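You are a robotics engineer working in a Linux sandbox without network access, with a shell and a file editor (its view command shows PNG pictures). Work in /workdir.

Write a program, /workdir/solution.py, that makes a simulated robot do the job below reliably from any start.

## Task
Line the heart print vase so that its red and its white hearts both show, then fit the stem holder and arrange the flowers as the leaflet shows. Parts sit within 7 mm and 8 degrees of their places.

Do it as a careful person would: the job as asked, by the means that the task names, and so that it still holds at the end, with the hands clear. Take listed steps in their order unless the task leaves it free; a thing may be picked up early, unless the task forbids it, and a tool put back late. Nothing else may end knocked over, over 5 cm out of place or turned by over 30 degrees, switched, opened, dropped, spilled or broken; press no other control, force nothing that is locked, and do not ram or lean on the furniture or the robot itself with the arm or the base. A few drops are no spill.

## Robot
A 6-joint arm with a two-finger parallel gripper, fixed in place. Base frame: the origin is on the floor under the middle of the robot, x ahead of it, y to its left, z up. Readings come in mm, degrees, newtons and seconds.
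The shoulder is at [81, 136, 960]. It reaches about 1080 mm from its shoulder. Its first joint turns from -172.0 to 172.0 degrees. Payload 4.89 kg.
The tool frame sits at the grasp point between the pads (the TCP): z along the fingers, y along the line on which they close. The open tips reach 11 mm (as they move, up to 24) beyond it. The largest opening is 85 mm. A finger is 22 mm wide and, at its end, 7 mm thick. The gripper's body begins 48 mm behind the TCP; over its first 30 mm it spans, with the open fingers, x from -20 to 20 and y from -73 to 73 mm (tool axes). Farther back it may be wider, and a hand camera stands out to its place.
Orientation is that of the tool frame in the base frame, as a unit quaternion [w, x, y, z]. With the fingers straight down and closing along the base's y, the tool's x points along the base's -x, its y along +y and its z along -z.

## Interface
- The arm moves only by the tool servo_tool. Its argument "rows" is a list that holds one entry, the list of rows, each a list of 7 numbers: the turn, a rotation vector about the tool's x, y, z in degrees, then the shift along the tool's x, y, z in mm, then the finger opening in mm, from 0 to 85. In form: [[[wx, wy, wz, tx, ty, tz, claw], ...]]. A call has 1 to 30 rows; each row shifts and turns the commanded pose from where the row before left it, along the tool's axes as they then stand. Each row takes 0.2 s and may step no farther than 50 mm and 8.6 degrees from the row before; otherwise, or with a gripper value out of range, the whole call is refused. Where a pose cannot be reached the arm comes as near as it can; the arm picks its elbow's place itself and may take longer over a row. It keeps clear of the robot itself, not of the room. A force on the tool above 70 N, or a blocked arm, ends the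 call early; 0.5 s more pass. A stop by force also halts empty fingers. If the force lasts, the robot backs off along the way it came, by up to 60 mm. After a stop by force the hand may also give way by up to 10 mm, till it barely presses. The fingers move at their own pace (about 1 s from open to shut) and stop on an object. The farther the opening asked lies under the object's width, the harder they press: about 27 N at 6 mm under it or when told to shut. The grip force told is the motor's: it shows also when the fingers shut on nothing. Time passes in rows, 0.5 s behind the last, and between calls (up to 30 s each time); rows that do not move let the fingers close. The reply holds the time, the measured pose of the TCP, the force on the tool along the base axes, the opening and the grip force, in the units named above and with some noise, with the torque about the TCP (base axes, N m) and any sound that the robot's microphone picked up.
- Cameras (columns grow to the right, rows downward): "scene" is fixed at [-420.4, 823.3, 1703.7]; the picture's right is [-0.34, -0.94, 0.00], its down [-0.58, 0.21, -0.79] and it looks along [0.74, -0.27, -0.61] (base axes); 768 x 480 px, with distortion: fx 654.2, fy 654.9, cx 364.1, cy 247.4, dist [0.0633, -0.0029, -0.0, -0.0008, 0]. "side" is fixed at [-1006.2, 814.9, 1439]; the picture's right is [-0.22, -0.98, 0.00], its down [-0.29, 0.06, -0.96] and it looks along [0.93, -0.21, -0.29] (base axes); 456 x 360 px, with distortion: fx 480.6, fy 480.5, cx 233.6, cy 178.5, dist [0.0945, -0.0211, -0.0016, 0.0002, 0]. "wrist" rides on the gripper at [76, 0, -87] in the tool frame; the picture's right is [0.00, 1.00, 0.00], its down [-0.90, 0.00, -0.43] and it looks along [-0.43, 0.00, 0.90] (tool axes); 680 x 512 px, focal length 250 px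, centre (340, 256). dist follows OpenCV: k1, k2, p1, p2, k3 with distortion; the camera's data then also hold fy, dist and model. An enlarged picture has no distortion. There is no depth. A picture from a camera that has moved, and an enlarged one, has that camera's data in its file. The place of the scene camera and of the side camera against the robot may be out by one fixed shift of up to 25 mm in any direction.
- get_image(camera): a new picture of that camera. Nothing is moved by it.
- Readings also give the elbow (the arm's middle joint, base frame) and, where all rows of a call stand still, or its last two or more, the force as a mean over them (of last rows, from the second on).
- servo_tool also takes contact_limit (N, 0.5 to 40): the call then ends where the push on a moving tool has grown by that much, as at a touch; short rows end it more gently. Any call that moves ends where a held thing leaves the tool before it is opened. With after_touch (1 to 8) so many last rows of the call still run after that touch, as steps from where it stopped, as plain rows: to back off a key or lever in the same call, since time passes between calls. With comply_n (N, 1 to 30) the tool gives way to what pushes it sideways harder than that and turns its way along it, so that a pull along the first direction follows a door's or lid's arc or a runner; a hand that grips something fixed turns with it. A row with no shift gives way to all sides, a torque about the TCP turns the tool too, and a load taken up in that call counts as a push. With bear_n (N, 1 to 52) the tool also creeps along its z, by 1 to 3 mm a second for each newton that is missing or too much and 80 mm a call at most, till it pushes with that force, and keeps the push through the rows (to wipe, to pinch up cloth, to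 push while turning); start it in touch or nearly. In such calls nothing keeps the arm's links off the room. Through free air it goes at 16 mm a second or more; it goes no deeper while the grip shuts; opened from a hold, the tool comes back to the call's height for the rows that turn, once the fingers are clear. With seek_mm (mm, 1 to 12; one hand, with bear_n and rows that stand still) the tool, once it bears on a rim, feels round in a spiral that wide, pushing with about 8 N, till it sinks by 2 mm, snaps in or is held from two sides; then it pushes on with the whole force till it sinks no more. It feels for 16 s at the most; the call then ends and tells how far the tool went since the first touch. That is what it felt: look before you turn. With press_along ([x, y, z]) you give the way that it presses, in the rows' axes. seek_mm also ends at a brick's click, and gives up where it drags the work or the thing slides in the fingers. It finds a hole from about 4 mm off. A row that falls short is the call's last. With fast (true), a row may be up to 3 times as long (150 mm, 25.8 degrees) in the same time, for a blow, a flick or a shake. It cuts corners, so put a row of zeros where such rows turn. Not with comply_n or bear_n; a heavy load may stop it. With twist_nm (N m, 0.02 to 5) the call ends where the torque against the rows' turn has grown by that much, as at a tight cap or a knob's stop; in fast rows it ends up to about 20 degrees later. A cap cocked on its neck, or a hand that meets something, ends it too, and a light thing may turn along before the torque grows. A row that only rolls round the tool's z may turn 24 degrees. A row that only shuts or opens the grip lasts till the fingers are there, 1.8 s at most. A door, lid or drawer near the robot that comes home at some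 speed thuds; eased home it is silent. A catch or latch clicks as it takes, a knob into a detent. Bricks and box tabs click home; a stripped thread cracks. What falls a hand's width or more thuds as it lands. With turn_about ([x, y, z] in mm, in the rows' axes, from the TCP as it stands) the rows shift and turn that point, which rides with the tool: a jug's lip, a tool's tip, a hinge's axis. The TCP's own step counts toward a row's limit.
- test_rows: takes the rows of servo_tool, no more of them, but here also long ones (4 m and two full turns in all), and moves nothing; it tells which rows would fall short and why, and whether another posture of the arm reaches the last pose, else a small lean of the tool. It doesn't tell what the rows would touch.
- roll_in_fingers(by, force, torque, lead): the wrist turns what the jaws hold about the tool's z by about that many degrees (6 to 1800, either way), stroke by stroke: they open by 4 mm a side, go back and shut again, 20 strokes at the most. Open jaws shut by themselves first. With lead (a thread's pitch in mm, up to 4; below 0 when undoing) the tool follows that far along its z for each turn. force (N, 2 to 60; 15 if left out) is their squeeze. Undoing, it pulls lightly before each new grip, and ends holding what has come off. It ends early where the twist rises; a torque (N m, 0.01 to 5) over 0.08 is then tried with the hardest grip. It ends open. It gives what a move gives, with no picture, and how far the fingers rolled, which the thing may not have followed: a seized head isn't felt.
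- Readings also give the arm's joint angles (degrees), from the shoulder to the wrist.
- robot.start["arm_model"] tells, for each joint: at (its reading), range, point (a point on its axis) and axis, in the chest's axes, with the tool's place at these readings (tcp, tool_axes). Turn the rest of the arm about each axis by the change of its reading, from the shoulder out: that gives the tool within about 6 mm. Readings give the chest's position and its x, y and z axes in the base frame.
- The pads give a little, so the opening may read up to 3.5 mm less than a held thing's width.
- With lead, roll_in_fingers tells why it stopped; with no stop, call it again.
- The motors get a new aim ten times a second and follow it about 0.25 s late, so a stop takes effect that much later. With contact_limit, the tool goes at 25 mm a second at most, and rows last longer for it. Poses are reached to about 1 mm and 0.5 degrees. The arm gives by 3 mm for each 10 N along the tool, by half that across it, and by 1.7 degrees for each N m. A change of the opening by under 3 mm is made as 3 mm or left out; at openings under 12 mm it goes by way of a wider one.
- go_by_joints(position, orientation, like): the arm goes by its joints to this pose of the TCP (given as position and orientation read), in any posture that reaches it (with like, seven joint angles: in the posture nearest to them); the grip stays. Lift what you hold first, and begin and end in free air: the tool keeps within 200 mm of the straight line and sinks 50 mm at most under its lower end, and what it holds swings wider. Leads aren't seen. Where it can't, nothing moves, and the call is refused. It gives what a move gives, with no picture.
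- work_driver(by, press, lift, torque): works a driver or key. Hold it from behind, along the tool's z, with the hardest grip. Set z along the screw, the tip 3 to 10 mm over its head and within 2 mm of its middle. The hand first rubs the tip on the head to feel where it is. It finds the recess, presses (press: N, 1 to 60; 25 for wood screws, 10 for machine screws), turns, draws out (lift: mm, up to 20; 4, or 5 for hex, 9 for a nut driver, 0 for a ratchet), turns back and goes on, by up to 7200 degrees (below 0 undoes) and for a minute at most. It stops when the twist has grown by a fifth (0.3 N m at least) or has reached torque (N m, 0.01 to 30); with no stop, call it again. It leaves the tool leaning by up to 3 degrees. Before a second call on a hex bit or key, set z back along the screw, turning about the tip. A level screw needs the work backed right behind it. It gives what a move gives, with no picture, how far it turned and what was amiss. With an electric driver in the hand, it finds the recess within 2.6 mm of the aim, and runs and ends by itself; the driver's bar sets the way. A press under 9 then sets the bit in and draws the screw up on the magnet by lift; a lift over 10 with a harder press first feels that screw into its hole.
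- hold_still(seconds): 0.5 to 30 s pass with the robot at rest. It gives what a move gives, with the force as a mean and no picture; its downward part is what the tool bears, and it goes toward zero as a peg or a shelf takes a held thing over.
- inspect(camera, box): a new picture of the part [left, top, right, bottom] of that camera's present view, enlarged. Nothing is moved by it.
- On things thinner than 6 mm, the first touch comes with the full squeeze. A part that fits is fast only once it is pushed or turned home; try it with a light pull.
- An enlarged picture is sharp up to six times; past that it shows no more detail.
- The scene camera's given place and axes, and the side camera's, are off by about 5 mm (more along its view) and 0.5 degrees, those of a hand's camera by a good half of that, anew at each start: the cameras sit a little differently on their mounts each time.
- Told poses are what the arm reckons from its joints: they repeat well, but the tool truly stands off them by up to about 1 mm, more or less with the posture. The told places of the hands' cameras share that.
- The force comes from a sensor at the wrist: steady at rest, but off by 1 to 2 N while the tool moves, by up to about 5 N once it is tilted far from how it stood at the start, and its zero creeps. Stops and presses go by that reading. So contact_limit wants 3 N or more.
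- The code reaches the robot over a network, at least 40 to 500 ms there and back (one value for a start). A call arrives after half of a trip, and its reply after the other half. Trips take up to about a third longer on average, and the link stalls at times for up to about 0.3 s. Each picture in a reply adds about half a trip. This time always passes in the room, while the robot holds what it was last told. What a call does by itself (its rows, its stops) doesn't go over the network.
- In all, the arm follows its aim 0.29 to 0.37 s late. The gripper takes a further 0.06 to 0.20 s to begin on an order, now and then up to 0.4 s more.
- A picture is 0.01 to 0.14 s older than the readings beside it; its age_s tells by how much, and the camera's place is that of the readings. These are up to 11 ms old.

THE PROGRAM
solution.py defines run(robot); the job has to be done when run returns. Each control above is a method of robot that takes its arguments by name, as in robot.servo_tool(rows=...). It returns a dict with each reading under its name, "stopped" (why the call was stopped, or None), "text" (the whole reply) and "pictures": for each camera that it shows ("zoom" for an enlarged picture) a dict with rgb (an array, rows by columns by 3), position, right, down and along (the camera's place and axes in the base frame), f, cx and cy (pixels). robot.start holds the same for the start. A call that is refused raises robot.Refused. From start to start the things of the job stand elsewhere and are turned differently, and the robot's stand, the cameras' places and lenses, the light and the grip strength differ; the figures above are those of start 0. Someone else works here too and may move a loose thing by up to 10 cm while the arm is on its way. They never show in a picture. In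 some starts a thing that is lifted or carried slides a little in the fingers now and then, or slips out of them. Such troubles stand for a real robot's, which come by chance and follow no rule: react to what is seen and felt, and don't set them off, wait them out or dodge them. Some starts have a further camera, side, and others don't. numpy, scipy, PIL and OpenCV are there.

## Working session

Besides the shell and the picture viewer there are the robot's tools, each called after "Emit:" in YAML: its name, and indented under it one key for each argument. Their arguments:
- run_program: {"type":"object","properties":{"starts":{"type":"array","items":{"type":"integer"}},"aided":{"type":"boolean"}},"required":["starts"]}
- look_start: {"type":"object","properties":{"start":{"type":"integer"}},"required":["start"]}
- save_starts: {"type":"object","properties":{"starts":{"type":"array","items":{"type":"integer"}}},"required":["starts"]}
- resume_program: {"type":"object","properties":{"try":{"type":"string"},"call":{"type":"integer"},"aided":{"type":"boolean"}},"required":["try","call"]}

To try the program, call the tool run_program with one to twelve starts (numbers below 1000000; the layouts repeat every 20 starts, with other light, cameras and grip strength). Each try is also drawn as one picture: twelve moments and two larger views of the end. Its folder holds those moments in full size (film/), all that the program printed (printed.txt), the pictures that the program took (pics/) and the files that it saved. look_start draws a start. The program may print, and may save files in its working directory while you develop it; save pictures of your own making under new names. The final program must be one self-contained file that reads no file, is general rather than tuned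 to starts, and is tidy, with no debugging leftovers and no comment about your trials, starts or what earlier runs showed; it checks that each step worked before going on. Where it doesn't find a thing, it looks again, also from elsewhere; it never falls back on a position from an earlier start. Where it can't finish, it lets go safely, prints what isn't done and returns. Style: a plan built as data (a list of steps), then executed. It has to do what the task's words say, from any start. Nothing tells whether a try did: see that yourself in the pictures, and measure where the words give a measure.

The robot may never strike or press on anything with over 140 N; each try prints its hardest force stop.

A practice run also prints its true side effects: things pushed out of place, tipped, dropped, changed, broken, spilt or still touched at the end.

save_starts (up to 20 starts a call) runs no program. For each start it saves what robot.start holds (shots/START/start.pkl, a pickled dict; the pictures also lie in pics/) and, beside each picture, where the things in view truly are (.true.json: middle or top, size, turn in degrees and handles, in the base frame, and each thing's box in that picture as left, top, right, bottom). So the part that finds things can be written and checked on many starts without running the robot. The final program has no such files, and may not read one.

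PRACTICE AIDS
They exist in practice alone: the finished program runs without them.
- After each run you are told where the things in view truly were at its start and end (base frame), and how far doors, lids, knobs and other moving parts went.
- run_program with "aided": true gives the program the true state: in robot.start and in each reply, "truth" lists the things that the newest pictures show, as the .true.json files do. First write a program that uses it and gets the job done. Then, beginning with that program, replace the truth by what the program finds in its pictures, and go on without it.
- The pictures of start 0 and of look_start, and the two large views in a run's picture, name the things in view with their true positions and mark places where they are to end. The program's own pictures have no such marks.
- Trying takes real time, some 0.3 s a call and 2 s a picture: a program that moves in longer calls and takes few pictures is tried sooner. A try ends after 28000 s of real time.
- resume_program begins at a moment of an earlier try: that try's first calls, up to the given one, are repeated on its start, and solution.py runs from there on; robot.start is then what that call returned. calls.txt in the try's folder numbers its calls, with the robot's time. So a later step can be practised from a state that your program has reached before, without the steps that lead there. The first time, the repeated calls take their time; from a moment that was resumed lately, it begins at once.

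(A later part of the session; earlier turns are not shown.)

```bash
cd /workdir && cat src/d_stems.py src/e_arm.py
```

```text
# ---------------------------------------------------------------- flowers and heart pick

@dataclass(frozen=True)
class Kind:
    name: str
    colour: str
    length: float       # from the stem's tip to the top of the head
    head: float         # half the head's width
    squeeze: float      # the opening that holds it
    hold: float = 12.0  # how far below its top it is held
    stem_colour: str = "green"

    @property
    def bare(self):
        return self.length - 58


ROSE = Kind("red rose", "red", 169.0, 19.0, 24.0)
PINK_BUD = Kind("pink rosebud", "pink", 135.0, 15.5, 20.0)
WHITE_BUD = Kind("white rosebud", "white", 135.0, 15.5, 20.0)
HEART = Kind("heart pick", "red", 201.0, 25.0, 44.0, 15.0, "pale")
BUNCH = [HEART] + 2 * [WHITE_BUD] + 2 * [PINK_BUD] + 4 * [ROSE]
BLOCK_HOLES = np.array([[x, y, 0.0] for y in (-62, 0, 62) for x in (-75, 0, 75)])


def ramp(value, low, high):
    return np.clip((value - low) / (high - low), 0, 1)


def likeness(rgb, colour):
    """How much each pixel looks like a colour, from 0 to 1."""
    r, g, b = np.moveaxis(rgb + 4, -1, 0)
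    if colour == "green":
        return ramp(1 - np.maximum(r, b) / g, 0.08, 0.22)
    if colour == "red":
        return ramp(g / r, 0.42, 0.3)
    if colour == "pink":
        return ramp(g / r, 0.3, 0.4) * ramp(r * b / g ** 2, 1.15, 1.35)
    low, high = np.minimum(np.minimum(r, g), b), np.maximum(np.maximum(r, g), b)
    if colour == "white":
        return ramp(low / high, 0.6, 0.75)
    return ramp(low, 20, 120)


def head_points(kind):
    """Points well inside the head; a stem's origin is its tip, and z runs up the stem."""
    if kind is HEART:
        return np.array([[0, 0, kind.length - drop] for drop in (12, 18, 24, 30)], float)
    return np.vstack([circle(7, kind.length - drop, 3) for drop in (11, 22)])


def head_colour(view, pose, kind):
    """A white head takes on the hue of what lights it, so it is told by not being red or pink."""
    rgb = view.sample(view.project(placed(pose, head_points(kind))))
    shares = {"red": likeness(rgb, "red").mean(), "pink": likeness(rgb, "pink").mean(), "white": 0.3}
    return max(shares, key=shares.get)


def standing_scores(grid, views):
    """For each kind, how much it seems to stand upright in the block at each cell."""
    floor = TABLE + BLOCK_FLOOR

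    def swept(view, colour, points):
        image = likeness(view.rgb, colour)
        return np.mean([view.sample(view.project(grid.points + point), image)
                        * view.inside(view.project(grid.points + point)) for point in points], 0)

    bare = [z * UP for z in TABLE + BLOCK_HEIGHT + np.arange(3, 50, 9)]
    stem = np.mean([swept(v, "green", bare) for v in views], 0)
    scores = {}
    for kind in set(BUNCH):
        heads = [swept(v, kind.colour, head_points(kind) + floor * UP) for v in views]
        scores[kind] = np.min(heads, 0) ** 2 if kind is HEART else stem * np.mean(heads, 0)
    return scores


def find_block(grid, views, kinds=None, yaws=range(-90, 90, 2)):
    """The block's pose at its holes' floor, the kinds in its holes, and each hole's score.

    `kinds` maps the numbers of the filled holes to their kinds, where these are known.
    """
    scores = {kind: cv2.blur(cv2.dilate(np.float32(score), np.ones((3, 3))), (3, 3))
              for kind, score in standing_scores(grid, views).items()}
    anything = np.max(list(scores.values()), 0)
    maps = ({hole: scores[kind] for hole, kind in kinds.items()} if kinds
            else dict.fromkeys(range(len(BLOCK_HOLES)), anything))

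    def from_middle(score, offset):
        shift = np.column_stack([np.eye(2), -offset[:2] / grid.step])
        return cv2.warpAffine(score, shift, score.shape[::-1])

    def best_at(yaw):
        offsets = BLOCK_HOLES @ turn(yaw * UP).T
        total = sum(from_middle(score, offsets[hole]) for hole, score in maps.items())
        return total.max(), yaw, np.unravel_index(total.argmax(), total.shape)

    _, yaw, cell = max(map(best_at, yaws), key=lambda found: found[0])
    pose = grid.points[cell] + (TABLE + BLOCK_FLOOR) * UP, turn(yaw * UP)
    table = np.array([[from_middle(scores[kind], offset)[cell] for kind in BUNCH]
                      for offset in BLOCK_HOLES @ pose[1].T])
    if not kinds:
        kinds = {hole: BUNCH[i] for hole, i in zip(*linear_sum_assignment(-table))}
    return pose, kinds, {hole: table[hole, BUNCH.index(kind)] for hole, kind in kinds.items()}


def heart_body():
    """A puffed heart, from the middle of its top."""
    u = np.radians(np.arange(-80, 130, 7))
    lobe = np.column_stack([12 + 12 * np.cos(u) + np.sin(u), 0 * u, 12.8 * np.sin(u) + 3.2])
    rim = np.vstack([lobe, lobe * [-1, 1, 1], [[0, 0, -25.5]]])
    return np.vstack([rim * np.cos(w) + [0, 8.8 * np.sin(w), -17.5]
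                      for w in np.radians(np.arange(-75, 76, 15))])


def heart_edges(view, pose):
    points, tangents = outline(view, pose, heart_body(), 90)
    out = np.abs(points[:, 0])
    keep = (out > 14) | ((out > 4) & (points[:, 2] < -25))
    return points[keep], tangents[keep]


def trace(view, stem, kind, end, swing):
    """Follows a stem from its neck to where it ends in the picture.

    `end` is how far from the tip it should end, `swing` how far that end may be off.
    Gives the end and the neck, both on the plane through the supposed stem that faces
    the camera, and the share of the stem that was seen.
    """
    tip, axis = stem[0], stem[1][:, 2]
    side = unit(np.cross(axis, view.eye - tip))
    step, last = 0.25, kind.bare if kind.stem_colour == "green" else end + 60
    along = np.arange(end - 1.7 * swing - 5, last, step)
    across = np.arange(-swing - 12, swing + 12.01, step)
    strip = view.sample(view.project(tip + along[:, None, None] * axis + across[:, None] * side),
                        likeness(view.rgb, kind.stem_colour))
    core = ndimage.uniform_filter1d(strip, 15, axis=1)
    ridge = core - 0.5 * (np.roll(core, 16, 1) + np.roll(core, -16, 1))

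    def columns(at_end, at_head, rows):
        share = (along[rows] - end) / (kind.length - kind.hold - end)
        offsets = np.multiply.outer(at_end, 1 - share) + np.multiply.outer(at_head, share)
        return np.clip(np.round((offsets - across[0]) / step).astype(int), 0, len(across) - 1)

    at_end, at_head = np.meshgrid(np.arange(-swing, swing + 0.1, step), np.arange(-5, 5.1, step))
    rows = np.flatnonzero(along > end + 3)[::5]
    score = ridge[rows, columns(at_end, at_head, rows)].mean(-1)
    best = np.unravel_index(ndimage.gaussian_filter(score, 1).argmax(), score.shape)
    at_end, at_head = at_end[best], at_head[best]

    rows = np.arange(len(along))
    line = columns(at_end, at_head, rows)
    middle = ndimage.uniform_filter1d(strip, 7, axis=1)[rows, line]
    level = np.percentile(middle[along > end], 75 if kind.stem_colour == "green" else 30)
    on = np.minimum(middle, level) * (ridge[rows, line] > 0.05 * level)
    gain = on - 0.5 * level
    first = np.cumsum(np.where((gain < 0) & (along > end + swing + 4), 0.05 * gain, gain)).argmin()
    seen = float(np.mean(on[first:] > max(0.5 * level, 0.2))) * (0 < first < len(along) - 80)
    head = tip + (kind.length - kind.hold) * axis + at_head * side
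    return tip + along[first] * axis + across[line[first]] * side, head, seen


def ray_to_plane(view, point, origin, normal):
    ray = point - view.eye
    return view.eye + ray * ((origin - view.eye) @ normal) / (ray @ normal)


def ray_to_sphere(view, point, centre, radius):
    """The far point where the line of sight through `point` meets a sphere."""
    ray = unit(point - view.eye)
    nearest = view.eye + ray * ((centre - view.eye) @ ray)
    return nearest + ray * np.sqrt(max(radius ** 2 - np.sum((nearest - centre) ** 2), 0))
# ---------------------------------------------------------------- the arm

class Trouble(Exception):
    """Something did not go as it should; the step may be tried again."""


class Slipped(Trouble):
    """The held thing has left the fingers."""


def apart(a, b):
    """About how far the hand and its load move between two poses."""
    return np.linalg.norm(a[0] - b[0]) + 100 * np.linalg.norm(a[1] - b[1])


def finger_reach(opening):
    """How far the finger tips stand beyond the tool's origin."""
    return np.interp(opening, [20, 40, 60, 75, 85], [24, 23, 20, 15.5, 11])


def hand_boxes(opening):
    """Fingers, body, wrist and camera as boxes in the hand, for y >= 0: low and high corners."""
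    tip, y = finger_reach(opening), opening / 2
    return np.array([
        [(-11, y, tip - 38), (11, y + 8, tip)],
        [(-14, y, tip - 52), (14, y + 22, tip - 37)],
        [(-20, -70, -65), (20, y / 2 + 48, tip - 46)],
        [(-20, -70, -92), (20, 68, -52)],
        [(-38, -70, -170), (38, 42, -98)],
        [(-60, -70, -300), (60, 60, -170)],
        [(-55, -70, -123), (-30, 14, -81)],
        [(64, -70, -118), (100, 14, -82)],
        [(36, -70, -128), (70, 7, -100)]], np.float32).transpose(1, 0, 2)


NO_BALLS = np.zeros((0, 4))


def balls(points, radius):
    points = np.reshape(points, (-1, 3))
    return np.column_stack([points, np.full(len(points), radius)])


def balls_at(pose, shape):
    return np.column_stack([placed(pose, shape[:, :3]), shape[:, 3]])


def tube_balls(radius, height):
    """A cylinder that hangs from its origin."""
    return np.vstack([balls(circle(radius - 7, z, 16), 8) for z in (-6, 6 - height)]
                     + [balls(circle(radius / 2.2, -7, 6), 8)]
                     + [balls(z * UP, radius) for z in np.arange(-radius, radius - height, -25)])


def holder_balls():
    return np.vstack([balls(circle(41, -4, 16), 6), balls(circle(22, -7, 8), 8),
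                      balls(circle(27, 8 - HOLDER_DEPTH, 12), 9), balls(9 * UP, 13)])


def stem_balls(kind):
    stick = balls(np.arange(2, kind.length - 30, 9)[:, None] * UP, 2.5)
    if kind is HEART:
        lobes = [[x, 0, kind.length - drop]
                 for x, drop in ((15, 12), (-15, 12), (0, 15), (8, 24), (-8, 24), (0, 33))]
        return np.vstack([stick, balls(lobes, 10)])
    return np.vstack([stick, balls((kind.length - kind.head + 3) * UP, kind.head),
                      balls((kind.length - 30) * UP, 11)])


def room(positions, axes, opening, obstacles, held=NO_BALLS):
    """For each pose of the tool, the least distance from the hand and its load to the obstacles."""
    near = np.linalg.norm(obstacles[:, None, :3] - positions[::3], axis=-1).min(1) < 360
    obstacles = obstacles[near]
    local = np.float32((obstacles[:, :3] - positions[:, None]) @ axes)[:, :, None]
    to_load = np.linalg.norm(local - np.float32(held[:, :3]), axis=-1) - held[:, 3]
    local[..., 1] = np.abs(local[..., 1])
    low, high = hand_boxes(opening)
    outside = np.maximum(low - local, local - high)
    to_hand = np.linalg.norm(np.maximum(outside, 0), axis=-1) + np.minimum(outside.max(-1), 0)
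    gaps = np.concatenate([to_hand, to_load], -1).min(-1) - obstacles[:, 3]
    return gaps.min(-1, initial=100.0)


def lowest(positions, axes, opening, held=NO_BALLS):
    """For each pose of the tool, the height of the lowest point of the hand and its load."""
    low, high = hand_boxes(opening)
    up = axes[:, 2]
    hand = np.minimum(up[:, None, ::2] * low[:, ::2], up[:, None, ::2] * high[:, ::2]).sum(-1)
    hand -= np.abs(up[:, 1:2]) * high[:, 1]
    load = up @ held[:, :3].T - held[:, 3]
    return positions[:, 2] + np.hstack([hand, load]).min(1)


class Arm:
    """Straight moves, the grip and the hand camera."""

    def __init__(self, robot):
        self.robot = robot
        self.opening = 85.0
        self.mount = np.zeros(3), LEVEL
        self.read(robot.start)
        picture = robot.get_image(camera="wrist")["pictures"]["wrist"]
        self.lens = View(picture, self.mount, self.pose)
        self.camera = compose(invert(self.pose), self.lens.told)
        model = robot.start["arm_model"]
        point, axis = np.array(model["point"], float), np.array(model["axis"], float)
        self.shoulder = point[0] + robot.start["chest position"]
        self.side_step = (point[6] - point[0]) @ axis[1]
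        self.wrist_length = abs((point[6] - point[4]) @ axis[5])
        self.tool_length = abs((model["tcp"] - point[5]) @ axis[6])
        self.length = sum(np.linalg.norm(np.cross(point[b] - point[a], axis[1]))
                          for a, b in ((1, 3), (3, 4)))

    def read(self, reply):
        w, x, y, z = reply["orientation"]
        self.pose = np.array(reply["position"], float), Rotation.from_quat([x, y, z, w]).as_matrix()
        self.gap, self.force = reply["finger_gap"], np.array(reply["force"], float)

    def spare_reach(self, positions, axes):
        """How much farther the arm could stretch at each pose; below zero where it can't go."""
        wrist = positions - self.tool_length * axes[..., 2] - self.shoulder
        out = np.maximum(np.hypot(wrist[..., 0], wrist[..., 1]), self.side_step + 1)
        side = heading(90 + np.degrees(np.arctan2(wrist[..., 1], wrist[..., 0])
                                       - np.arcsin(self.side_step / out)))
        link = unit(np.cross(axes[..., 2], side))
        stretch = np.linalg.norm(wrist - self.side_step * side - self.wrist_length * link, axis=-1)
        sound = (np.abs((axes[..., 2] * side).sum(-1)) < 0.95) & ((axes[..., 0] * link).sum(-1) < 0.97)
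        return np.where(sound, self.length - stretch, -100.0)

    def send(self, rows, **options):
        """Runs rows, and tells whether they ended at a touch."""
        for first in range(0, len(rows), 30):
            batch = [[*map(float, row), float(self.opening)] for row in rows[first:first + 30]]
            reply = self.robot.servo_tool(rows=[batch], **options)
            self.read(reply)
            stopped = reply["stopped"]
            if stopped and "left the tool" in stopped:
                raise Slipped("it slipped out of the fingers")
            if stopped and options:
                return True
            if stopped or any(name.startswith("out of reach") for name in reply):
                raise Trouble(f"the arm did not get there ({stopped or 'out of reach'})")
        return False

    def move(self, *poses, step=40.0, **options):
        rows, at = [], self.pose
        for pose in poses:
            count = int(max(np.linalg.norm(pose[0] - at[0]) / step,
                            np.linalg.norm(turn_of(pose[1] @ at[1].T)) / 7)) + 1
            for after in zip(*between(at, pose, np.arange(1, count + 1) / count)):
                shift, axes = compose(invert(at), after)
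                rows.append([*turn_of(axes), *shift])
                at = after
        return self.send(rows, **options)

    def shift(self, by, **options):
        return self.move(shifted(self.pose, by), **options)

    def feel(self, by, force=3.0, step=4.0):
        """Shifts gently, and tells whether something was touched on the way."""
        return self.shift(by, step=step, contact_limit=force)

    def seek(self, way, force, width):
        """Bears on a rim and feels round till the held thing sinks in."""
        self.send([np.zeros(6)] * 2, bear_n=force, seek_mm=width,
                  press_along=(way @ self.pose[1]).tolist())

    def settle(self, pose, point=(0, 0, 0)):
        """Goes to a pose so that a point of the hand ends as near to its place as can be."""
        for _ in range(2):
            if np.linalg.norm(turn_of(pose[1] @ self.pose[1].T)) > 0.7:
                self.move(pose, step=20)
        for near in (0.6, 0.7, 0.8, 1.0):
            error = placed(pose, point) - placed(self.pose, point)
            if np.linalg.norm(error) < near:
                break
            self.shift(error, step=20)

    def grip(self, opening):
        self.opening = min(opening, 85.0)
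        for _ in range(3):
            with contextlib.suppress(Slipped):
                self.send([np.zeros(6)] * 3)
                return

    def eye_pose(self, tool):
        return compose(compose(tool, self.camera), self.mount)

    def look(self, points):
        """An enlarged picture of the part of the hand camera's view that holds the points."""
        self.lens.eye, self.lens.axes = self.eye_pose(self.pose)
        whole = np.array(self.lens.rgb.shape[1::-1])
        pixels = np.clip(self.lens.project(points), 0, whole)
        low, high = pixels.min(0), pixels.max(0)
        size = whole * np.clip(((high - low) / whole).max(), 1 / 6, 1)
        corner = np.clip((low + high - size) / 2, 0, whole - size)
        box = [int(round(edge)) for edge in (*corner, *(corner + size))]
        picture = self.robot.inspect(camera="wrist", box=box)["pictures"]["zoom"]
        return View(picture, self.mount, self.pose)

    def viewpoint(self, target, azimuth, tilt, distance):
        """The tool's pose from which the camera has the target well clear of the fingers."""
        axes = leaning(azimuth, tilt)
        sight = unit(axes @ self.camera[1] @ [0, -0.12, 1])
        return target - distance * sight - axes @ self.camera[0], axes

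    def route(self, goal, obstacles, held):
        """Poses to pass on a short, clear way to the goal, found by growing ways from both ends."""
        def leeway(way):
            return np.minimum(room(*way, self.opening, obstacles, held),
                              lowest(*way, self.opening, held) - TABLE - BLOCK_HEIGHT)

        def clear(a, b):
            way = between(a, b, np.linspace(0, 1, int(apart(a, b) / 9) + 2))
            needed = np.min([np.minimum(margin, gap - 1 + 0.2 * np.linalg.norm(way[0] - end, axis=1))
                             for end, gap in zip(ends[0], gaps)], 0)
            return (self.spare_reach(*way).min() >= least_reach
                    and all((leeway((way[0][k::-step], way[1][k::-step])) >= needed[k::-step]).all()
                            for k, step in ((-1, 5), (-1, 1))))

        def wander(pose, other):
            out = heading(bearing(pose[0]))
            spread = random.choice((15, 35, 70))
            axes = between(pose, other, [random.choice((0, 0, 0.3, 1))])[1][0]
            return (pose[0] + spread * (random.normal(size=3) + 0.5 * UP),
                    turn(np.cross(out, UP) * random.choice((0, 0, spread / 4))) @ axes)

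        def shortened(way):
            way = [way[0]] + [pose for a, b in itertools.pairwise(way)
                              for pose in zip(*between(a, b, [0.25, 0.5, 0.75, 1]))]
            kept, at = [way[0]], 0
            while at < len(way) - 1:
                at = next((k for k in range(len(way) - 1, at + 1, -1) if clear(way[at], way[k])), at + 1)
                kept.append(way[at])
            return kept

        start, random = self.pose, np.random.default_rng(0)
        ends = between(start, goal, [0, 1])
        gaps, least_reach = leeway(ends), min(8.0, self.spare_reach(*ends).min() - 1)
        trees, found = ([[start]], [[goal]]), []
        for count in range(3000):
            margin = max(5.0, 18 - count / 60) if not found else margin
            if count == 0 and clear(start, goal):
                return [goal]
            mine, theirs = trees[count % 2], trees[1 - count % 2]
            way = mine[random.integers(len(mine))]
            pose = wander(way[-1], theirs[0][0])
            if not (clear(pose, pose) and clear(way[-1], pose)):
                continue
            mine.append(way + [pose])
            other = min(theirs, key=lambda w: apart(w[-1], pose))
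            if clear(pose, other[-1]):
                whole = mine[-1] + other[::-1]
                found.append(shortened(whole[::-1] if count % 2 else whole))
            if len(found) == 4:
                break
        if not found:
            raise Trouble("no clear way was found")
        return min(found, key=lambda way: sum(apart(a, b) for a, b in itertools.pairwise(way)))[1:]
```

```bash
cd /workdir && cat src/f_job.py
```

```text
# ---------------------------------------------------------------- the job

@dataclass
class Part:
    """The vase, the liner or the holder: how to find it, and where it was last seen."""
    name: str
    edges: object
    guesses: object
    shape: np.ndarray
    height: float       # of its origin while it stands where it was laid out
    good: float         # the share of its edges that a true fit shows
    pose: tuple = None


@dataclass(eq=False)
class Stem:
    kind: Kind
    pose: tuple
    source: int = None  # its hole in the block, while it is there


@dataclass
class Hole:
    mouth: np.ndarray
    axis: np.ndarray
    depth: float

    @classmethod
    def of(cls, holder, angle):
        """The hole at an angle from the heart's long axis; None for the middle one."""
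        if angle is None:
            return cls(placed(holder, KNOB_HEIGHT * UP), holder[1][:, 2], MIDDLE_DEPTH)
        lean = np.radians(HOLE_LEAN)
        return cls(placed(holder, HOLE_RING * heading(angle)),
                   holder[1] @ (np.sin(lean) * heading(angle) + np.cos(lean) * UP), HOLE_DEPTH)

    def stem_pose(self, across, height=None):
        """A stem's pose with its tip so far above the mouth, or else fully home."""
        height = -self.depth if height is None else height
        return self.mouth + height * self.axis, frame(self.axis, across)


def grasp_pose(stem, kind, azimuth, lean):
    axes = leaning(azimuth, lean, stem[1][:, 2])
    return placed(stem, (kind.length - kind.hold) * UP) - 12 * axes[:, 2], axes


def around(centre, radius):
    return centre + radius * np.vstack([LEVEL, -LEVEL])


def sweep(poses, by, count=4):
    """All positions and axes that the poses pass while they shift by a vector."""
    shares = np.linspace(0, 1, count)[:, None]
    return (np.concatenate([position + shares * by for position, _ in poses]),
            np.repeat([axes for _, axes in poses], count, 0))


class Job:
    def __init__(self, robot):
        self.robot, self.arm = robot, Arm(robot)
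        on_board = TABLE + BOARD_HEIGHT
        self.vase = Part("vase", vase_edges, vase_guesses, tube_balls(VASE_RADIUS, VASE_HEIGHT),
                         TABLE + VASE_HEIGHT, 0.45)
        self.liner = Part("pink liner", liner_edges, partial(rim_guesses, radius=LINER_RADIUS),
                          tube_balls(LINER_RADIUS, LINER_HEIGHT), on_board + LINER_HEIGHT, 0.45)
        self.holder = Part("stem holder", holder_edges, holder_guesses, holder_balls(),
                           on_board + HOLDER_DEPTH, 0.45)
        self.spare_liners, self.stems, self.block = [], [], None
        self.held, self.in_hand = None, None

    # ---- moving about

    def obstacles(self, without=None):
        things = [t for t in (self.vase, self.liner, self.holder, *self.stems)
                  if t.pose is not None and t is not without and t is not self.held]
        return np.vstack([balls_at(t.pose, self.shape(t)) for t in things]
                         + [balls_at(pose, self.liner.shape) for pose in self.spare_liners] + [NO_BALLS])

    @staticmethod
    def shape(thing):
        return stem_balls(thing.kind) if isinstance(thing, Stem) else thing.shape

    def load(self):
        return balls_at(self.in_hand, self.shape(self.held)) if self.held else NO_BALLS

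    def travel(self, goal, opening=None):
        if opening is not None and abs(opening - self.arm.opening) > 1:
            if room(*sweep([self.arm.pose], 0, 1), opening, self.obstacles())[0] > 5:
                self.arm.opening = opening
        self.arm.move(*self.arm.route(goal, self.obstacles(), self.load()))
        if opening is not None and abs(opening - self.arm.gap) > 2:
            self.arm.grip(opening)

    def view(self, target, radius, side=0.0, tilt=20.0, distance=270.0):
        """Goes where the camera has a target in sight, as near to the wish as can be, and looks."""
        for more, less, farther in itertools.product((0, 10, 20, 30), (1, 0.5, 0), (0, 60)):
            pose = self.arm.viewpoint(target, bearing(target) + side * less, tilt + more,
                                      distance + farther)
            if (self.arm.spare_reach(*pose) > 12
                    and room(*sweep([pose], 0, 1), 85, self.obstacles())[0] > 20):
                self.travel(pose, 85)
                return self.arm.look(around(target, radius))
        raise Trouble("there is no place to look from")

    def overview(self, attempt=0):
        """Wide pictures from high above the table; each attempt looks from other places."""
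        views, middle = [], TABLE_BEARING + (0, -12, 12)[attempt % 3]
        for azimuth in middle + np.array([-18, 0, 18]):
            pose = (660 - 40 * (attempt % 3)) * heading(azimuth) + (TABLE + 400) * UP, leaning(azimuth, 15)
            self.travel(pose, 85)
            views.append(self.arm.look(around(800 * heading(azimuth) + (TABLE + 60) * UP, 290)))
        return Grid(830 * heading(middle), 450, 2.0), views

    # ---- finding things

    def is_pink(self, views, pose):
        points = placed(pose, np.vstack([circle(18, z, 8) for z in (-20, -50, -80)]))
        shares = [likeness(v.sample(v.project(points)), "pink")[v.inside(v.project(points))]
                  for v in views]
        return np.append(np.concatenate(shares), 0).mean() > 0.5

    def looks_right(self, part, views, pose):
        if part is self.vase:
            return max(heart_print(v, pose[0][None])[0] for v in views) > 0.07
        return part is not self.liner or self.is_pink(views, pose)

    def spot(self, part, grid, views):
        """Takes the likeliest place of a part in wide pictures as its own, if there is one."""
        for guess in part.guesses(grid, views, part.height, count=8):
            if self.looks_right(part, views, guess):
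                part.pose = self.like_before(part, guess)
                return

    def liners(self, grid, views):
        """The liners that stand on the board."""
        return [pose for pose in self.liner.guesses(grid, views, TABLE + BOARD_HEIGHT + LINER_HEIGHT, count=8)
                if fit(views, liner_edges, pose, (4, 4, 4, 0.1, 0.1, 0.1))[1] > 0.55]

    def like_before(self, part, pose):
        """The holder's holes repeat every 45 degrees; this keeps each hole's name."""
        if part is self.holder and part.pose is not None:
            steps = np.round(turn_of(part.pose[1] @ pose[1].T)[2] / 45)
            return pose[0], pose[1] @ turn(45 * steps * UP)
        return pose

    def refit(self, part, views):
        """Measures a part in close pictures, and tells whether it was there."""
        guesses = part.guesses(Grid(part.pose[0], 45, 0.8), views, part.height, count=1)
        slack = (3, 3, 0.5, 0.1, 0.1, 3 if part is self.holder else 0.01)
        start = np.append(part.pose[0][:2], part.height), part.pose[1]
        fits = [fit(views, part.edges, self.like_before(part, guess), slack, (2, 1.2, 0.8))
                for guess in [start] + guesses]
        pose, quality = max(fits, key=lambda found: found[1])
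        if quality < part.good or not self.looks_right(part, views, pose):
            return False
        part.pose = pose
        return True

    def find(self, part):
        """Measures a part from close by, and searches for it if it isn't where it was."""
        for attempt in range(4):
            if attempt:
                self.spot(part, *self.overview(attempt - 1))
            target = part.pose[0] - 30 * UP * (part is not self.holder)
            if self.refit(part, [self.view(target, 70 if part is self.holder else 110)]):
                return
        raise Trouble(f"the {part.name} was not found")

    def find_stems(self):
        """Measures the block of stems from two sides, and searches for it if need be."""
        waiting = [stem for stem in self.stems if stem.source is not None]
        known = {stem.source: stem.kind for stem in waiting}
        for attempt in range(4):
            if attempt:
                grid, views = self.overview(attempt - 1)
                self.place_stems(*find_block(grid, views, known, self.block_yaws())[:2])
            middle = self.block[0] + 110 * UP
            views = [self.view(middle, 190, side, 30, 330) for side in (-12, 33)]
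            pose, kinds, scores = find_block(Grid(middle, 240, 1.5), views, known, self.block_yaws())
            if min(scores.values()) > 0.1 and np.mean(list(scores.values())) > 0.35:
                self.place_stems(pose, kinds)
                return
        raise Trouble("the stems were not found in their block")

    def block_yaws(self):
        return bearing(self.block[1][:, 0]) + np.array(sorted(range(-45, 46), key=abs))

    def place_stems(self, block, kinds):
        self.block = block
        if not self.stems:
            self.stems = [Stem(kind, None, hole) for hole, kind in kinds.items()]
        for stem in self.stems:
            if stem.source is not None:
                stem.pose = placed(block, BLOCK_HOLES[stem.source]), block[1]

    def survey(self):
        """Finds the kit, and the camera's mounting error from four views of the holder."""
        for attempt in range(4):
            grid, views = self.overview(attempt)
            for part in (self.vase, self.liner, self.holder):
                self.spot(part, grid, views)
            if any(part.pose is None for part in (self.vase, self.liner, self.holder)):
                continue
            self.stems = []
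            self.place_stems(*find_block(grid, views)[:2])
            self.spare_liners = [pose for pose in self.liners(grid, views) if not self.is_pink(views, pose)]
            close = [self.view(self.holder.pose[0], 70, side, tilt, distance) for side, tilt, distance
                     in ((-50, 15, 290), (0, 5, 260), (45, 20, 300), (-15, 38, 270))]
            mount, pose, error = calibrate(close, self.holder.pose)
            if error < 0.3:
                self.arm.mount, self.holder.pose = mount, pose
                self.name_holes()
                return
        raise Trouble("the kit was not found")

    def name_holes(self):
        """Lets the holder's y axis point along the board, away from the robot."""
        position, axes = self.holder.pose
        away = bearing(self.liner.pose[0] - position)
        steps = np.round(wrap(away - bearing(axes[:, 1])) / 45)
        self.holder.pose = position, axes @ turn(45 * steps * UP)

    # ---- liner and holder

    def pick(self, part, below, opening, squeeze, width):
        """Takes a part from above, with the finger tips so far below its origin."""
        for _ in range(4):
            self.find(part)
            out = bearing(part.pose[0])
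            obstacles = self.obstacles(without=part)

            def grasp(azimuth):
                axes = leaning(azimuth, 25)
                return part.pose[0] - below * UP - finger_reach(width) * axes[:, 2], axes

            def worth(azimuth):
                way = sweep([grasp(azimuth)], 50 * UP)
                return (min(room(*way, opening, obstacles).min(), self.arm.spare_reach(*way).min(), 25)
                        - 0.05 * abs(azimuth - out + 10))

            azimuth = max(out + np.arange(-60, 61, 10), key=worth)
            self.travel(shifted(grasp(azimuth), 45 * UP), opening)
            if not self.refit(part, [self.arm.look(placed(part.pose, part.shape[:, :3] * 1.3))]):
                continue
            self.arm.settle(shifted(grasp(azimuth), 45 * UP))
            before = part.pose[0]
            if (self.arm.feel(-45 * UP, 4, 5)
                    or not self.refit(part, [self.arm.look(placed(part.pose, part.shape[:, :3] * 1.3))])
                    or np.linalg.norm(part.pose[0] - before) > 3.5):
                self.arm.shift(45 * UP)
                continue
            self.arm.settle(grasp(azimuth))
            self.arm.grip(squeeze)
            if abs(self.arm.gap - width) < 2.5:
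                self.held, self.in_hand = part, compose(invert(self.arm.pose), part.pose)
                self.arm.shift(50 * UP, step=10)
                return
            self.arm.grip(opening)
            self.arm.shift(45 * UP)
        raise Trouble(f"the {part.name} could not be taken")

    def see_held_part(self):
        """Measures how the liner or the holder sits in the fingers."""
        part = self.held
        pose = compose(self.arm.pose, self.in_hand)
        view = self.arm.look(placed(pose, part.shape[:, :3] * 1.35))
        edges = part.edges
        if part is self.liner:
            pose = pose[0], frame(pose[1][:, 2], self.arm.pose[1][:, 0])
            edges = partial(liner_edges, width=self.arm.gap)
        fits = [fit([view], edges, pose, slack, reaches) for slack, reaches in (
            ((1, 1, 1, 1, 1, 1), (1.5, 1, 0.7)), ((4, 4, 4, 5, 5, 5), (8, 6, 4, 2.5, 1.5, 1, 0.7)))]
        pose, quality = max(fits, key=lambda found: found[1])
        if quality < 0.35:
            raise Trouble(f"the {part.name} is not seen in the fingers")
        self.in_hand = compose(invert(self.arm.pose), pose)

    def tool_for(self, pose):
        return compose(pose, invert(self.in_hand))

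    def upright(self, position, azimuth):
        """The held part's pose when it stands upright there, with the hand facing that way."""
        axes = leaning(azimuth, 25) @ self.in_hand[1]
        return position, frame(UP, axes[:, 0])

    def let_go(self, opening, away):
        self.held.pose = compose(self.arm.pose, self.in_hand)
        self.held = None
        self.arm.grip(opening)
        self.arm.shift(away, step=15)

    def line_vase(self):
        self.find(self.vase)
        self.pick(self.liner, 14, 85, 69, 71)
        rim = self.vase.pose[0]
        azimuth = bearing(rim)
        self.travel(self.tool_for(self.upright(rim + (LINER_HEIGHT + 25) * UP, azimuth)))
        self.see_held_part()
        foot = placed(self.in_hand, -LINER_HEIGHT * UP)
        for offset in np.vstack([np.zeros(3), circle(1.5, 0, 6), circle(3, 0, 8)]):
            self.arm.settle(self.tool_for(self.upright(rim + offset + (LINER_HEIGHT + 6) * UP, azimuth)), foot)
            if not self.arm.feel(-20 * UP, 3, 2.5):
                break
            self.arm.shift(10 * UP)
        else:
            raise Trouble("the liner does not enter the vase")
        tips = placed(self.arm.pose, finger_reach(self.arm.gap) * UP)
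        self.arm.feel((rim[2] + 7 - tips[2]) * UP, 4, 5)
        self.let_go(85, 50 * UP)
        self.liner.height = TABLE + VASE_FLOOR + LINER_HEIGHT
        self.liner.pose = np.append(rim[:2], self.liner.height), LEVEL

    def fit_holder(self):
        self.find(self.vase)
        rim = self.vase.pose[0]
        view = self.arm.look(around(self.liner.pose[0] - 40 * UP, 90))
        liner, quality = fit([view.tinted("pink")], liner_outline, self.liner.pose, (2, 2, 0.5, 0.3, 0.3, 0.01))
        if quality < 0.4:
            raise Trouble("the liner is not seen in the vase")
        self.pick(self.holder, 12 - KNOB_HEIGHT, 45, 14, 2 * KNOB_RADIUS)
        seat = rim + FLANGE_THICK * UP, self.best_turn(rim + FLANGE_THICK * UP)
        self.travel(self.tool_for(shifted(seat, 55 * UP)))
        self.see_held_part()
        plug = placed(self.in_hand, -HOLDER_DEPTH * UP)
        towards_liner = (liner[0] - rim) * [1, 1, 0]
        for offset in towards_liner + np.vstack([np.zeros(3), circle(1.3, 0, 6), circle(2.6, 0, 8)]):
            self.arm.settle(self.tool_for(shifted(seat, offset + 34 * UP)), plug)
            if not self.arm.feel(-20 * UP, 3, 2.5):
                break
            self.arm.shift(10 * UP)
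        else:
            raise Trouble("the holder does not enter the liner")
        for attempt in range(3):
            self.arm.settle(self.tool_for(shifted(seat, 11 * UP)), plug)
            self.arm.feel(-15 * UP, 5, 2.5)
            if placed(self.arm.pose, self.in_hand[0])[2] > seat[0][2] + 2:
                self.arm.seek(-UP, 8 + 2 * attempt, 4)
            if placed(self.arm.pose, self.in_hand[0])[2] < seat[0][2] + 2:
                break
        else:
            raise Trouble("the holder does not go home")
        self.let_go(45, 45 * UP)
        self.holder.height = seat[0][2]
        self.find(self.holder)

    def best_turn(self, position):
        """The holder's axes on the vase: the heart as square to the robot as the hand's room allows."""
        best, most = None, -np.inf
        for yaw in bearing(position) - 90 + np.array([0, 10, 20, -10, 30]):
            holder = position, turn(yaw * UP)
            obstacles, least = balls_at(holder, self.holder.shape), 9.0
            for kind, angle in ARRANGEMENT:
                hole = Hole.of(holder, angle)
                least = min(least, self.ways_in(kind, hole, holder, obstacles)[0][0])
                obstacles = np.vstack([obstacles, balls_at(hole.stem_pose(holder[1][:, 0]), stem_balls(kind))])
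            if least > most + 1:
                best, most = holder[1], least
        return best

    # ---- stems

    def rank_grasps(self, kind, stem, azimuths, leans, lift, obstacles, sight):
        """Ways to hold a stem and draw it out along itself, as (leeway, azimuth, lean), best first."""
        choices = list(itertools.product(azimuths, leans))
        poses = [grasp_pose(stem, kind, azimuth, lean) for azimuth, lean in choices]
        way = sweep(poses, lift * stem[1][:, 2])
        leeway = np.minimum(room(*way, 2 * kind.head + 10, obstacles), 2 * self.arm.spare_reach(*way))
        leeway = leeway.reshape(len(choices), -1).min(1)
        if sight:
            tip = placed(stem, sight * UP)
            eyes = np.array([self.arm.eye_pose(shifted(pose, sight * stem[1][:, 2]))[0] for pose in poses])
            rays, others = unit(eyes - tip), obstacles[obstacles[:, 2] > tip[2] + 8]
            off = np.linalg.norm(np.cross(others[:, None, :3] - tip, rays), axis=-1) - others[:, 3:]
            leeway = np.minimum(leeway, off.min(0, initial=100) + 10)
        out = bearing(stem[0])
        return sorted(((gap, *choice) for gap, choice in zip(leeway, choices)), reverse=True,
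                      key=lambda c: min(c[0], 20) - 0.1 * abs(c[2] - 33) - 0.02 * abs(c[1] - out))

    def ways_in(self, kind, hole, holder, obstacles, leans=range(25, 56, 6)):
        across = holder[1][:, 0]
        azimuths = ([bearing(across) + 90] if kind is HEART
                    else bearing(hole.mouth) + np.arange(-100, 101, 10))
        return self.rank_grasps(kind, hole.stem_pose(across), azimuths, leans, hole.depth + 18, obstacles,
                                0 if kind is HEART else hole.depth + 8)

    def ways_out(self, stem, lean):
        out = bearing(stem.pose[0])
        azimuths = ([out + wrap(bearing(stem.pose[1][:, 1]) - out, 180)] if stem.kind is HEART
                    else out + np.arange(-60, 61, 10))
        return self.rank_grasps(stem.kind, stem.pose, azimuths, [lean], 50, self.obstacles(without=stem), 45)

    def see_standing(self, stem):
        """Measures a stem in the block, and tells whether it is there."""
        kind, sunk = stem.kind, BLOCK_HEIGHT - BLOCK_FLOOR
        top = placed(stem.pose, kind.length * UP)
        if kind is HEART:
            view = self.arm.look(around(top - 20 * UP, 45))
            (top, axes), quality = fit([view], heart_edges, (top, stem.pose[1]), (4, 4, 0.5, 0.5, 0.5, 3),
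                                       (6, 4, 2.5, 1.5, 1))
            stem.pose = stem.pose[0], frame(top - stem.pose[0], axes[:, 0])
            return quality > 0.45
        foot = placed(stem.pose, sunk * UP)
        view = self.arm.look(np.vstack([around(foot, 25), around(top - 20 * UP, 20)]))
        end, head, seen = trace(view, stem.pose, kind, sunk, 7)
        found = ray_to_plane(view, end, foot, UP)
        ahead = unit((found - view.eye) * [1, 1, 0])
        found += 2.3 * ahead
        if seen < 0.7 or head_colour(view, stem.pose, kind) != kind.colour or np.linalg.norm(found - foot) > 8:
            return False
        axes = frame(head + ahead * ((found - foot) @ ahead) - found, stem.pose[1][:, 0])
        stem.pose = found - sunk * axes[:, 2], axes
        return True

    def take_stem(self, kind, angle):
        """Draws the nearest stem of a kind from the block, held as its hole calls for."""
        hole = Hole.of(self.holder.pose, angle)
        opening = 2 * kind.head + 14
        for attempt in range(4):
            if attempt:
                self.find_stems()
            stem = min((s for s in self.stems if s.kind is kind and s.source is not None),
                       key=lambda s: np.linalg.norm(s.pose[0]))
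            outs = {}
            for way in self.ways_in(kind, hole, self.holder.pose, self.obstacles()):
                if way[2] not in outs:
                    outs[way[2]] = way, self.ways_out(stem, way[2])[0]
            _, (_, azimuth, lean) = max(outs.values(), key=lambda ways: min(ways[0][0], ways[1][0], 14))
            self.travel(shifted(grasp_pose(stem.pose, kind, azimuth, lean), 45 * UP), opening)
            if not self.see_standing(stem):
                continue
            _, azimuth, lean = self.ways_out(stem, lean)[0] if kind is HEART else (_, azimuth, lean)
            self.arm.settle(shifted(grasp_pose(stem.pose, kind, azimuth, lean), 45 * UP))
            if self.arm.feel(-45 * UP, 4, 5) or not (kind is HEART or self.see_standing(stem)):
                self.arm.shift(45 * UP)
                continue
            self.arm.settle(grasp_pose(stem.pose, kind, azimuth, lean))
            self.arm.grip(kind.squeeze)
            if self.arm.gap > kind.squeeze + 2:
                self.held, self.in_hand = stem, compose(invert(self.arm.pose), stem.pose)
                stem.source = None
                self.arm.shift(52 * stem.pose[1][:, 2], step=8)
                return lean
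            self.arm.grip(opening)
            self.arm.shift(45 * UP)
        raise Trouble(f"no {kind.name} could be taken")

    def tip_seen(self, view, swing):
        """The held stem's pose as a picture shows it, and the share of it that is seen."""
        kind, pose = self.held.kind, compose(self.arm.pose, self.in_hand)
        end, head, seen = trace(view, pose, kind, 0, swing)
        end += 1.3 * frame(end - view.eye, pose[1][:, 2])[:, 0]
        tip = ray_to_sphere(view, end, head, kind.length - kind.hold)
        return (tip, frame(head - tip, pose[1][:, 0])), seen

    def see_held_stem(self, axes):
        """Measures the held stem in front of the vase, where nothing hides it."""
        out = heading(bearing(self.holder.pose[0]))
        tip = self.holder.pose[0] - 150 * out + 60 * np.cross(UP, out) + 25 * UP
        self.travel((tip - axes @ self.in_hand[0], axes))
        kind, pose = self.held.kind, compose(self.arm.pose, self.in_hand)
        for swing in (12, 35):
            view = self.arm.look(np.vstack([around(pose[0], 1.7 * swing), placed(pose, [kind.bare * UP])]))
            found, seen = self.tip_seen(view, swing)
            if seen > 0.8:
                self.in_hand = compose(invert(self.arm.pose), found)
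                return
        raise Trouble(f"the {kind.name} is not seen in the fingers")

    def over_hole(self, angle, azimuth, lean, height):
        """The tool's pose that has the held stem in line with its hole."""
        hole = Hole.of(self.holder.pose, angle)
        across = self.holder.pose[1][:, 0]
        if self.held.kind is HEART:
            held = leaning(azimuth, lean) @ self.in_hand[1][:, 0]
            across = across * np.sign(across @ held)
        else:
            across = leaning(azimuth, lean, hole.axis) @ self.in_hand[1][:, 0]
        return self.tool_for(hole.stem_pose(across, height))

    def plant(self, kind, angle):
        if self.block is not None and kind is HEART:
            self.find_stems()
        lean = self.take_stem(kind, angle)
        hole = Hole.of(self.holder.pose, angle)
        _, azimuth, _ = self.ways_in(kind, hole, self.holder.pose, self.obstacles(), [lean])[0]
        for attempt in range(6):
            self.see_held_stem(self.over_hole(angle, azimuth, lean, 14)[1])
            self.travel(self.over_hole(angle, azimuth, lean, 14))
            pose = compose(self.arm.pose, self.in_hand)
            view = self.arm.look(np.vstack([placed(self.holder.pose, circle(FLANGE_RADIUS + 4, 0, 8)),
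                                            placed(pose, [kind.bare * UP])]))
            if kind is not HEART:
                self.tip_seen(view, 6)
            if not self.refit(self.holder, [view]):
                raise Trouble("the holder is not seen")
            hole = Hole.of(self.holder.pose, angle)
            self.arm.settle(self.over_hole(angle, azimuth, lean, 5), self.in_hand[0])
            if not self.arm.feel(-14 * hole.axis, 3, 2):
                self.arm.feel(-(hole.depth - 3) * hole.axis, 3, 3)
            depth = (hole.mouth - placed(self.arm.pose, self.in_hand[0])) @ hole.axis
            if depth > hole.depth - 10:
                break
            self.arm.shift((depth + 14) * hole.axis, step=10)
        else:
            raise Trouble(f"the {kind.name} does not go into its hole")
        stem = self.held
        self.let_go(2 * kind.head + 10, 45 * hole.axis)
        stem.pose = hole.stem_pose(self.holder.pose[1][:, 0])

    def stand_clear(self):
        self.view(self.holder.pose[0] + 80 * UP, 140, 0, 35, 380)


# ---------------------------------------------------------------- the plan

# The leaflet's view from above: angles run anticlockwise from the heart's long axis.
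ARRANGEMENT = [(HEART, None), (WHITE_BUD, 45), (WHITE_BUD, 225), (PINK_BUD, 135), (PINK_BUD, 315),
               (ROSE, 90), (ROSE, 0), (ROSE, 180), (ROSE, 270)]

PLAN = [("find the kit", Job.survey, ()),
        ("line the vase with the pink liner", Job.line_vase, ()),
        ("fit the stem holder", Job.fit_holder, ()),
        *((f"put a {kind.name} in " + ("the middle hole" if angle is None else f"the hole at {angle} degrees"),
           Job.plant, (kind, angle)) for kind, angle in ARRANGEMENT),
        ("take the hand clear", Job.stand_clear, ())]


def run(robot):
    job = Job(robot)
    for number, (name, action, arguments) in enumerate(PLAN):
        try:
            action(job, *arguments)
        except (Trouble, robot.Refused) as trouble:
            print(f"Could not {name}: {trouble}.")
            print("Not done:", "; ".join(step[0] for step in PLAN[number:]))
            return
    print("All done.")
```

```bash
cd /workdir && ls dev runs && cat dev/dbg.py dev/ld.py dev/t13.py && cat dev/x1.py | head -80
```

```text
dev:
dbg.py
e1.py
e2.py
e3.py
e4.py
kin.py
ld.py
lib0.py
mont.py
plan_test.py
res.py
study.py
t1.py
t10.py
t11.py
t12.py
t13.py
t14.py
t2.py
t3.py
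t4.py
t5.py
t6.py
t7.py
t8.py
t9.py
x1.py
x2.py

runs:
002_start8
003_start8
004_start8
005_start8
006_start8
007_start8
008_start8
009_start8
010_start8
013_start20
013_start22
013_start23
013_start26
013_start29
013_start30
013_start33
013_start37
014_start8
015_start8
016_start8
017_start8
018_start0
018_start1
018_start2
018_start3
018_start4
018_start5
019_start2
020_start10
020_start3
020_start4
020_start6
020_start7
020_start9
021_start9
022_start9
023_start9
024_start9
025_start9
026_start9
027_start9
028_start9
029_start9


# ================= development wrapper (not part of the final program)
import pickle as _pk, sys as _sys, time as _time, traceback as _tb
np.set_printoptions(precision=1, suppress=True, linewidth=200)
_LOG=open('log.txt','w'); _N=[0]; _TRUTH=[None]; _VIEWS=[]
def _log(*a): print(*a,file=_LOG,flush=True)
def _caller():
    f=_sys._getframe(2); out=[]
    while f:
        n=f.f_code.co_name
        if not n.startswith('_') and n not in('run','<module>','send','move','shift','<listcomp>','w') and 'self' in f.f_locals: out.append(n)
        f=f.f_back
    return '<'.join(out[:3])
class _Robot:
    def __init__(s,r): s.r=r; s.start=r.start; s.Refused=r.Refused
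    def __getattr__(s,n):
        def w(**k):
            _N[0]+=1; l=getattr(s.r,n)(**k)
            if 'truth' in l and l['truth']: _TRUTH[0]=l['truth']
            if 'position' in l:
                _log(f"{_N[0]:3d} {l['clock']:6.1f} {_caller():34s}",len(k['rows'][0]) if 'rows' in k else n,np.array(l['position']),'F',np.array(l['force']),'g',l['finger_gap'],l['finger_force'],(l['stopped'] or '')[:70],l.get('sound','') or '',*[x for x in l if x.startswith('out of')])
            else: _log(f"{_N[0]:3d}        {_caller():34s}",n,k.get('box',''))
            return l
        return w
def _true(name,near=None):
    ts=[t for t in (_TRUTH[0] or []) if name in t['name'] and 'centre' in t]
    if near is not None: ts=sorted(ts,key=lambda t:np.linalg.norm(np.array(t['centre'])-near))[:1]
    return [(t['centre'],t['yaw'],t['tilt'],t['foot_top_z']) for t in ts]
def _wrap(owner,name,show):
    old=owner[name] if isinstance(owner,dict) else getattr(owner,name)
    def w(*a,**k):
        t=_time.process_time(); r=old(*a,**k); t=_time.process_time()-t
        _log('       >',name,show(r,*a),f'({t:.1f}s)' if t>.5 else ''); return r
    if isinstance(owner,dict): owner[name]=w
    else: setattr(owner,name,w)
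_G=globals()
_wrap(_G,'fit',lambda r,v,m,p,*a:f'{getattr(m,"func",m).__name__} {r[0][0]} d{r[0][0]-p[0]} turn{turn_of(r[0][1]@p[1].T)} q={r[1]:.2f}')
_wrap(_G,'trace',lambda r,v,s,k,e,sw:f'{k.name} end{s[1].T@(r[0]-s[0])} head{s[1].T@(r[1]-s[0])} seen={r[2]:.2f}')
_wrap(_G,'calibrate',lambda r,*a:f'mount {r[0][0]} {turn_of(r[0][1])} holder {r[1][0]} err {r[2]:.2f}')
_wrap(_G,'find_block',lambda r,*a:f"{r[0][0]} yaw {bearing(r[0][1][:,0]):.0f} {' '.join(f'{k.name[0]}{r[2][h]:.2f}' for h,k in r[1].items())}")
_wrap(Arm,'route',lambda r,*a:' '.join(str(p[0].round()) for p in r))
_wrap(Job,'best_turn',lambda r,*a:f'yaw {bearing(r[:,0]):.0f}')
def _held(r,j,*a):
    p=compose(j.arm.pose,j.in_hand); k=getattr(j.held,'kind',None)
    mid=placed(p,k.length/2*UP) if k else p[0]
    return f'in hand {j.in_hand[0]} axis {j.in_hand[1][:,2]*57.3} | at {p[0]} mid {mid} true {_true(k.name if k else j.held.name.split()[-1],mid)}'
_wrap(Job,'tip_seen',lambda r,j,*a:f'{r[0][0]-placed(j.arm.pose,j.in_hand[0])}'); _wrap(_G,'heart_print',lambda r,*a:f'{r.max():.2f}'); _wrap(Job,'see_held_stem',_held); _wrap(Job,'see_held_part',_held)
_wrap(Job,'take_stem',lambda r,j,k,a:f'{k.name} {a} lean {r}')
_T0=_time.time()
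def _state(j):
    d={k:v for k,v in j.__dict__.items() if k not in('robot','arm')}
    def enc(v):
        if isinstance(v,Part): return ('part',v.name,{k:x for k,x in v.__dict__.items() if k not in('edges','guesses')})
        if isinstance(v,Stem): return ('stem',v.kind.name,{k:x for k,x in v.__dict__.items() if k!='kind'})
        if isinstance(v,list): return ('list',[enc(x) for x in v])
        return ('raw',v)
    return {k:enc(v) for k,v in d.items()},j.arm.mount,j.arm.opening
def _restore(j,st):
    def dec(e,old=None):
        if e[0]=='part': old.__dict__.update(e[2]); return old
        if e[0]=='stem': x=Stem({k.name:k for k in BUNCH}[e[1]],None); x.__dict__.update(e[2]); return x
        if e[0]=='list': return [dec(x) for x in e[1]]
        return e[1]
    for k,e in st[0].items(): setattr(j,k,dec(e,getattr(j,k,None)))
    j.arm.mount,j.arm.opening=st[1:]
_RESUME=[None]
def _step(i,f):
    def w(j,*a):
        if _RESUME[0] is not None: _restore(j,_pk.loads(_RESUME[0])); _RESUME[0]=None
        if j.held is None: _pk.dump(_state(j),open(f'state{i}.pkl','wb'))
        _log(f'=== step {i} {f.__name__} {[getattr(x,"name",x) for x in a]} after call {_N[0]} wall {_time.time()-_T0:.0f}s cpu {_time.process_time():.0f}s')
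        return f(j,*a)
    return w
PLAN=[(n,_step(i,f),a) for i,(n,f,a) in enumerate(PLAN)]
_run=run
def run(robot):
    try: _run(_Robot(robot))
    except Exception: print(_tb.format_exc()[-1500:])
import glob,pickle,sys,time
import numpy as np
np.set_printoptions(precision=2, suppress=True, linewidth=170)
def src(g,pat='src/[a-e]_*.py'):
    for f in sorted(glob.glob('/workdir/'+pat)): exec(compile(open(f).read(),f,'exec'),g)
def datasets():
    for f in sorted(glob.glob('/workdir/runs/013_*/data.pkl')):
        d=pickle.load(open(f,'rb')); d['name']=f.split('/')[-2]; yield d
def tr(d,n): return [t for k,t in d['truth'].items() if k[0]==n]
NOM=(np.zeros(3),np.eye(3))
import cv2
def draw(view,pose,edges,col=(0,255,0),im=None):
    im=np.ascontiguousarray(view.rgb[:,:,::-1].astype(np.uint8)) if im is None else im
    P=pose[0]+edges[0]@pose[1].T
    for u in view.project(P): cv2.circle(im,(int(round(u[0]*16)),int(round(u[1]*16))),12,col,-1,cv2.LINE_AA,4)
    return im
def sheet(ims,cols,out='/workdir/v/a.png',sc=1):
    h=max(i.shape[0] for i in ims); w=max(i.shape[1] for i in ims)
    ims=[np.pad(i if i.ndim==3 else np.dstack([i]*3),((0,h-i.shape[0]),(0,w-i.shape[1]),(0,0))) for i in ims]
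    while len(ims)%cols: ims.append(np.zeros_like(ims[0]))
    m=np.vstack([np.hstack(ims[i:i+cols]) for i in range(0,len(ims),cols)])
    cv2.imwrite(out,cv2.resize(m,None,fx=sc,fy=sc,interpolation=cv2.INTER_AREA) if sc!=1 else m)
import json
def load(f):
    d=json.load(open(f[:-4]+'.json')); d['rgb']=np.ascontiguousarray(cv2.imread(f)[:,:,::-1]); return d
def pics(run): return sorted(glob.glob(f'/workdir/runs/{run}*/pics/*zoom.png'))
import sys; sys.path.insert(0,'dev')
from ld import *
src(globals())
def truth(n,name):
    for c in ('scene','side','wrist'):
        try:
            for t in json.load(open(f'shots/{n%20}/pics/000_{c}.true.json'))['things']:
                if t['name']==name: return t
        except FileNotFoundError: pass
def overviews():
    for d in sorted(glob.glob('runs/018_start*'))+['runs/017_start8']:
        n=int(d.split('start')[1]); yield n,[View(load(f),NOM,None) for f in sorted(glob.glob(d+'/pics/*zoom.png'))[:3]]
    for d in datasets(): yield int(d['name'].split('start')[1]),[View(d[k]['pic'],NOM,None) for k in ('s0','s1','s2')]
if __name__=='__main__':
    ims=[]
    for n,views in overviews():
        v=views[1]; c=np.array(truth(n,'heart print vase')['centre']); u=v.project(c).astype(int)
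        r,g,b=np.moveaxis(v.rgb+4,-1,0)
        red=(r-np.maximum(g,b)*1.3)/(r+30)
        k=cv2.getStructuringElement(cv2.MORPH_ELLIPSE,(13,13))
        th=cv2.morphologyEx(red,cv2.MORPH_TOPHAT,k)
        cut=lambda a:cv2.getRectSubPix(np.ascontiguousarray(a),(170,200),tuple(map(float,u)))
        ims+= [cut(v.rgb[:,:,::-1].astype(np.uint8)),cut(np.clip(th*700,0,255).astype(np.uint8))]
    sheet(ims,10)
def run(robot):
    np.set_printoptions(precision=1,suppress=True)
    arm=Arm(robot); arm.opening=14
    start=arm.pose; off=np.array([2.3,.4,30.7]); centre=np.array([552.0,660.0,911])
    def truth():
        t=robot.get_image(camera='scene')['truth']
        return {x['name'][:6]:(x['centre'],x['yaw'],x['tilt']) for x in t if x['name'] in('pink card liner','stem holder','heart print vase')}
    def at(): return placed(arm.pose,off)-centre
    for rep in range(2):
      for x in (-2,-1,0,1):
        out=[]
        for y in (-1.5,-.5,.5,1.5):
            arm.move((centre+[x,y,10]-start[1]@off,start[1]))
            arm.feel(-12*UP,2.5,1); p=at()
            arm.shift((10-p[2])*UP); t=truth()
            out.append(f"{p[0]:5.1f}{p[1]:5.1f} h{p[2]:4.1f} L{t['pink c'][0][2]-835:.0f}")
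        print(' | '.join(out))
      print(t)
```

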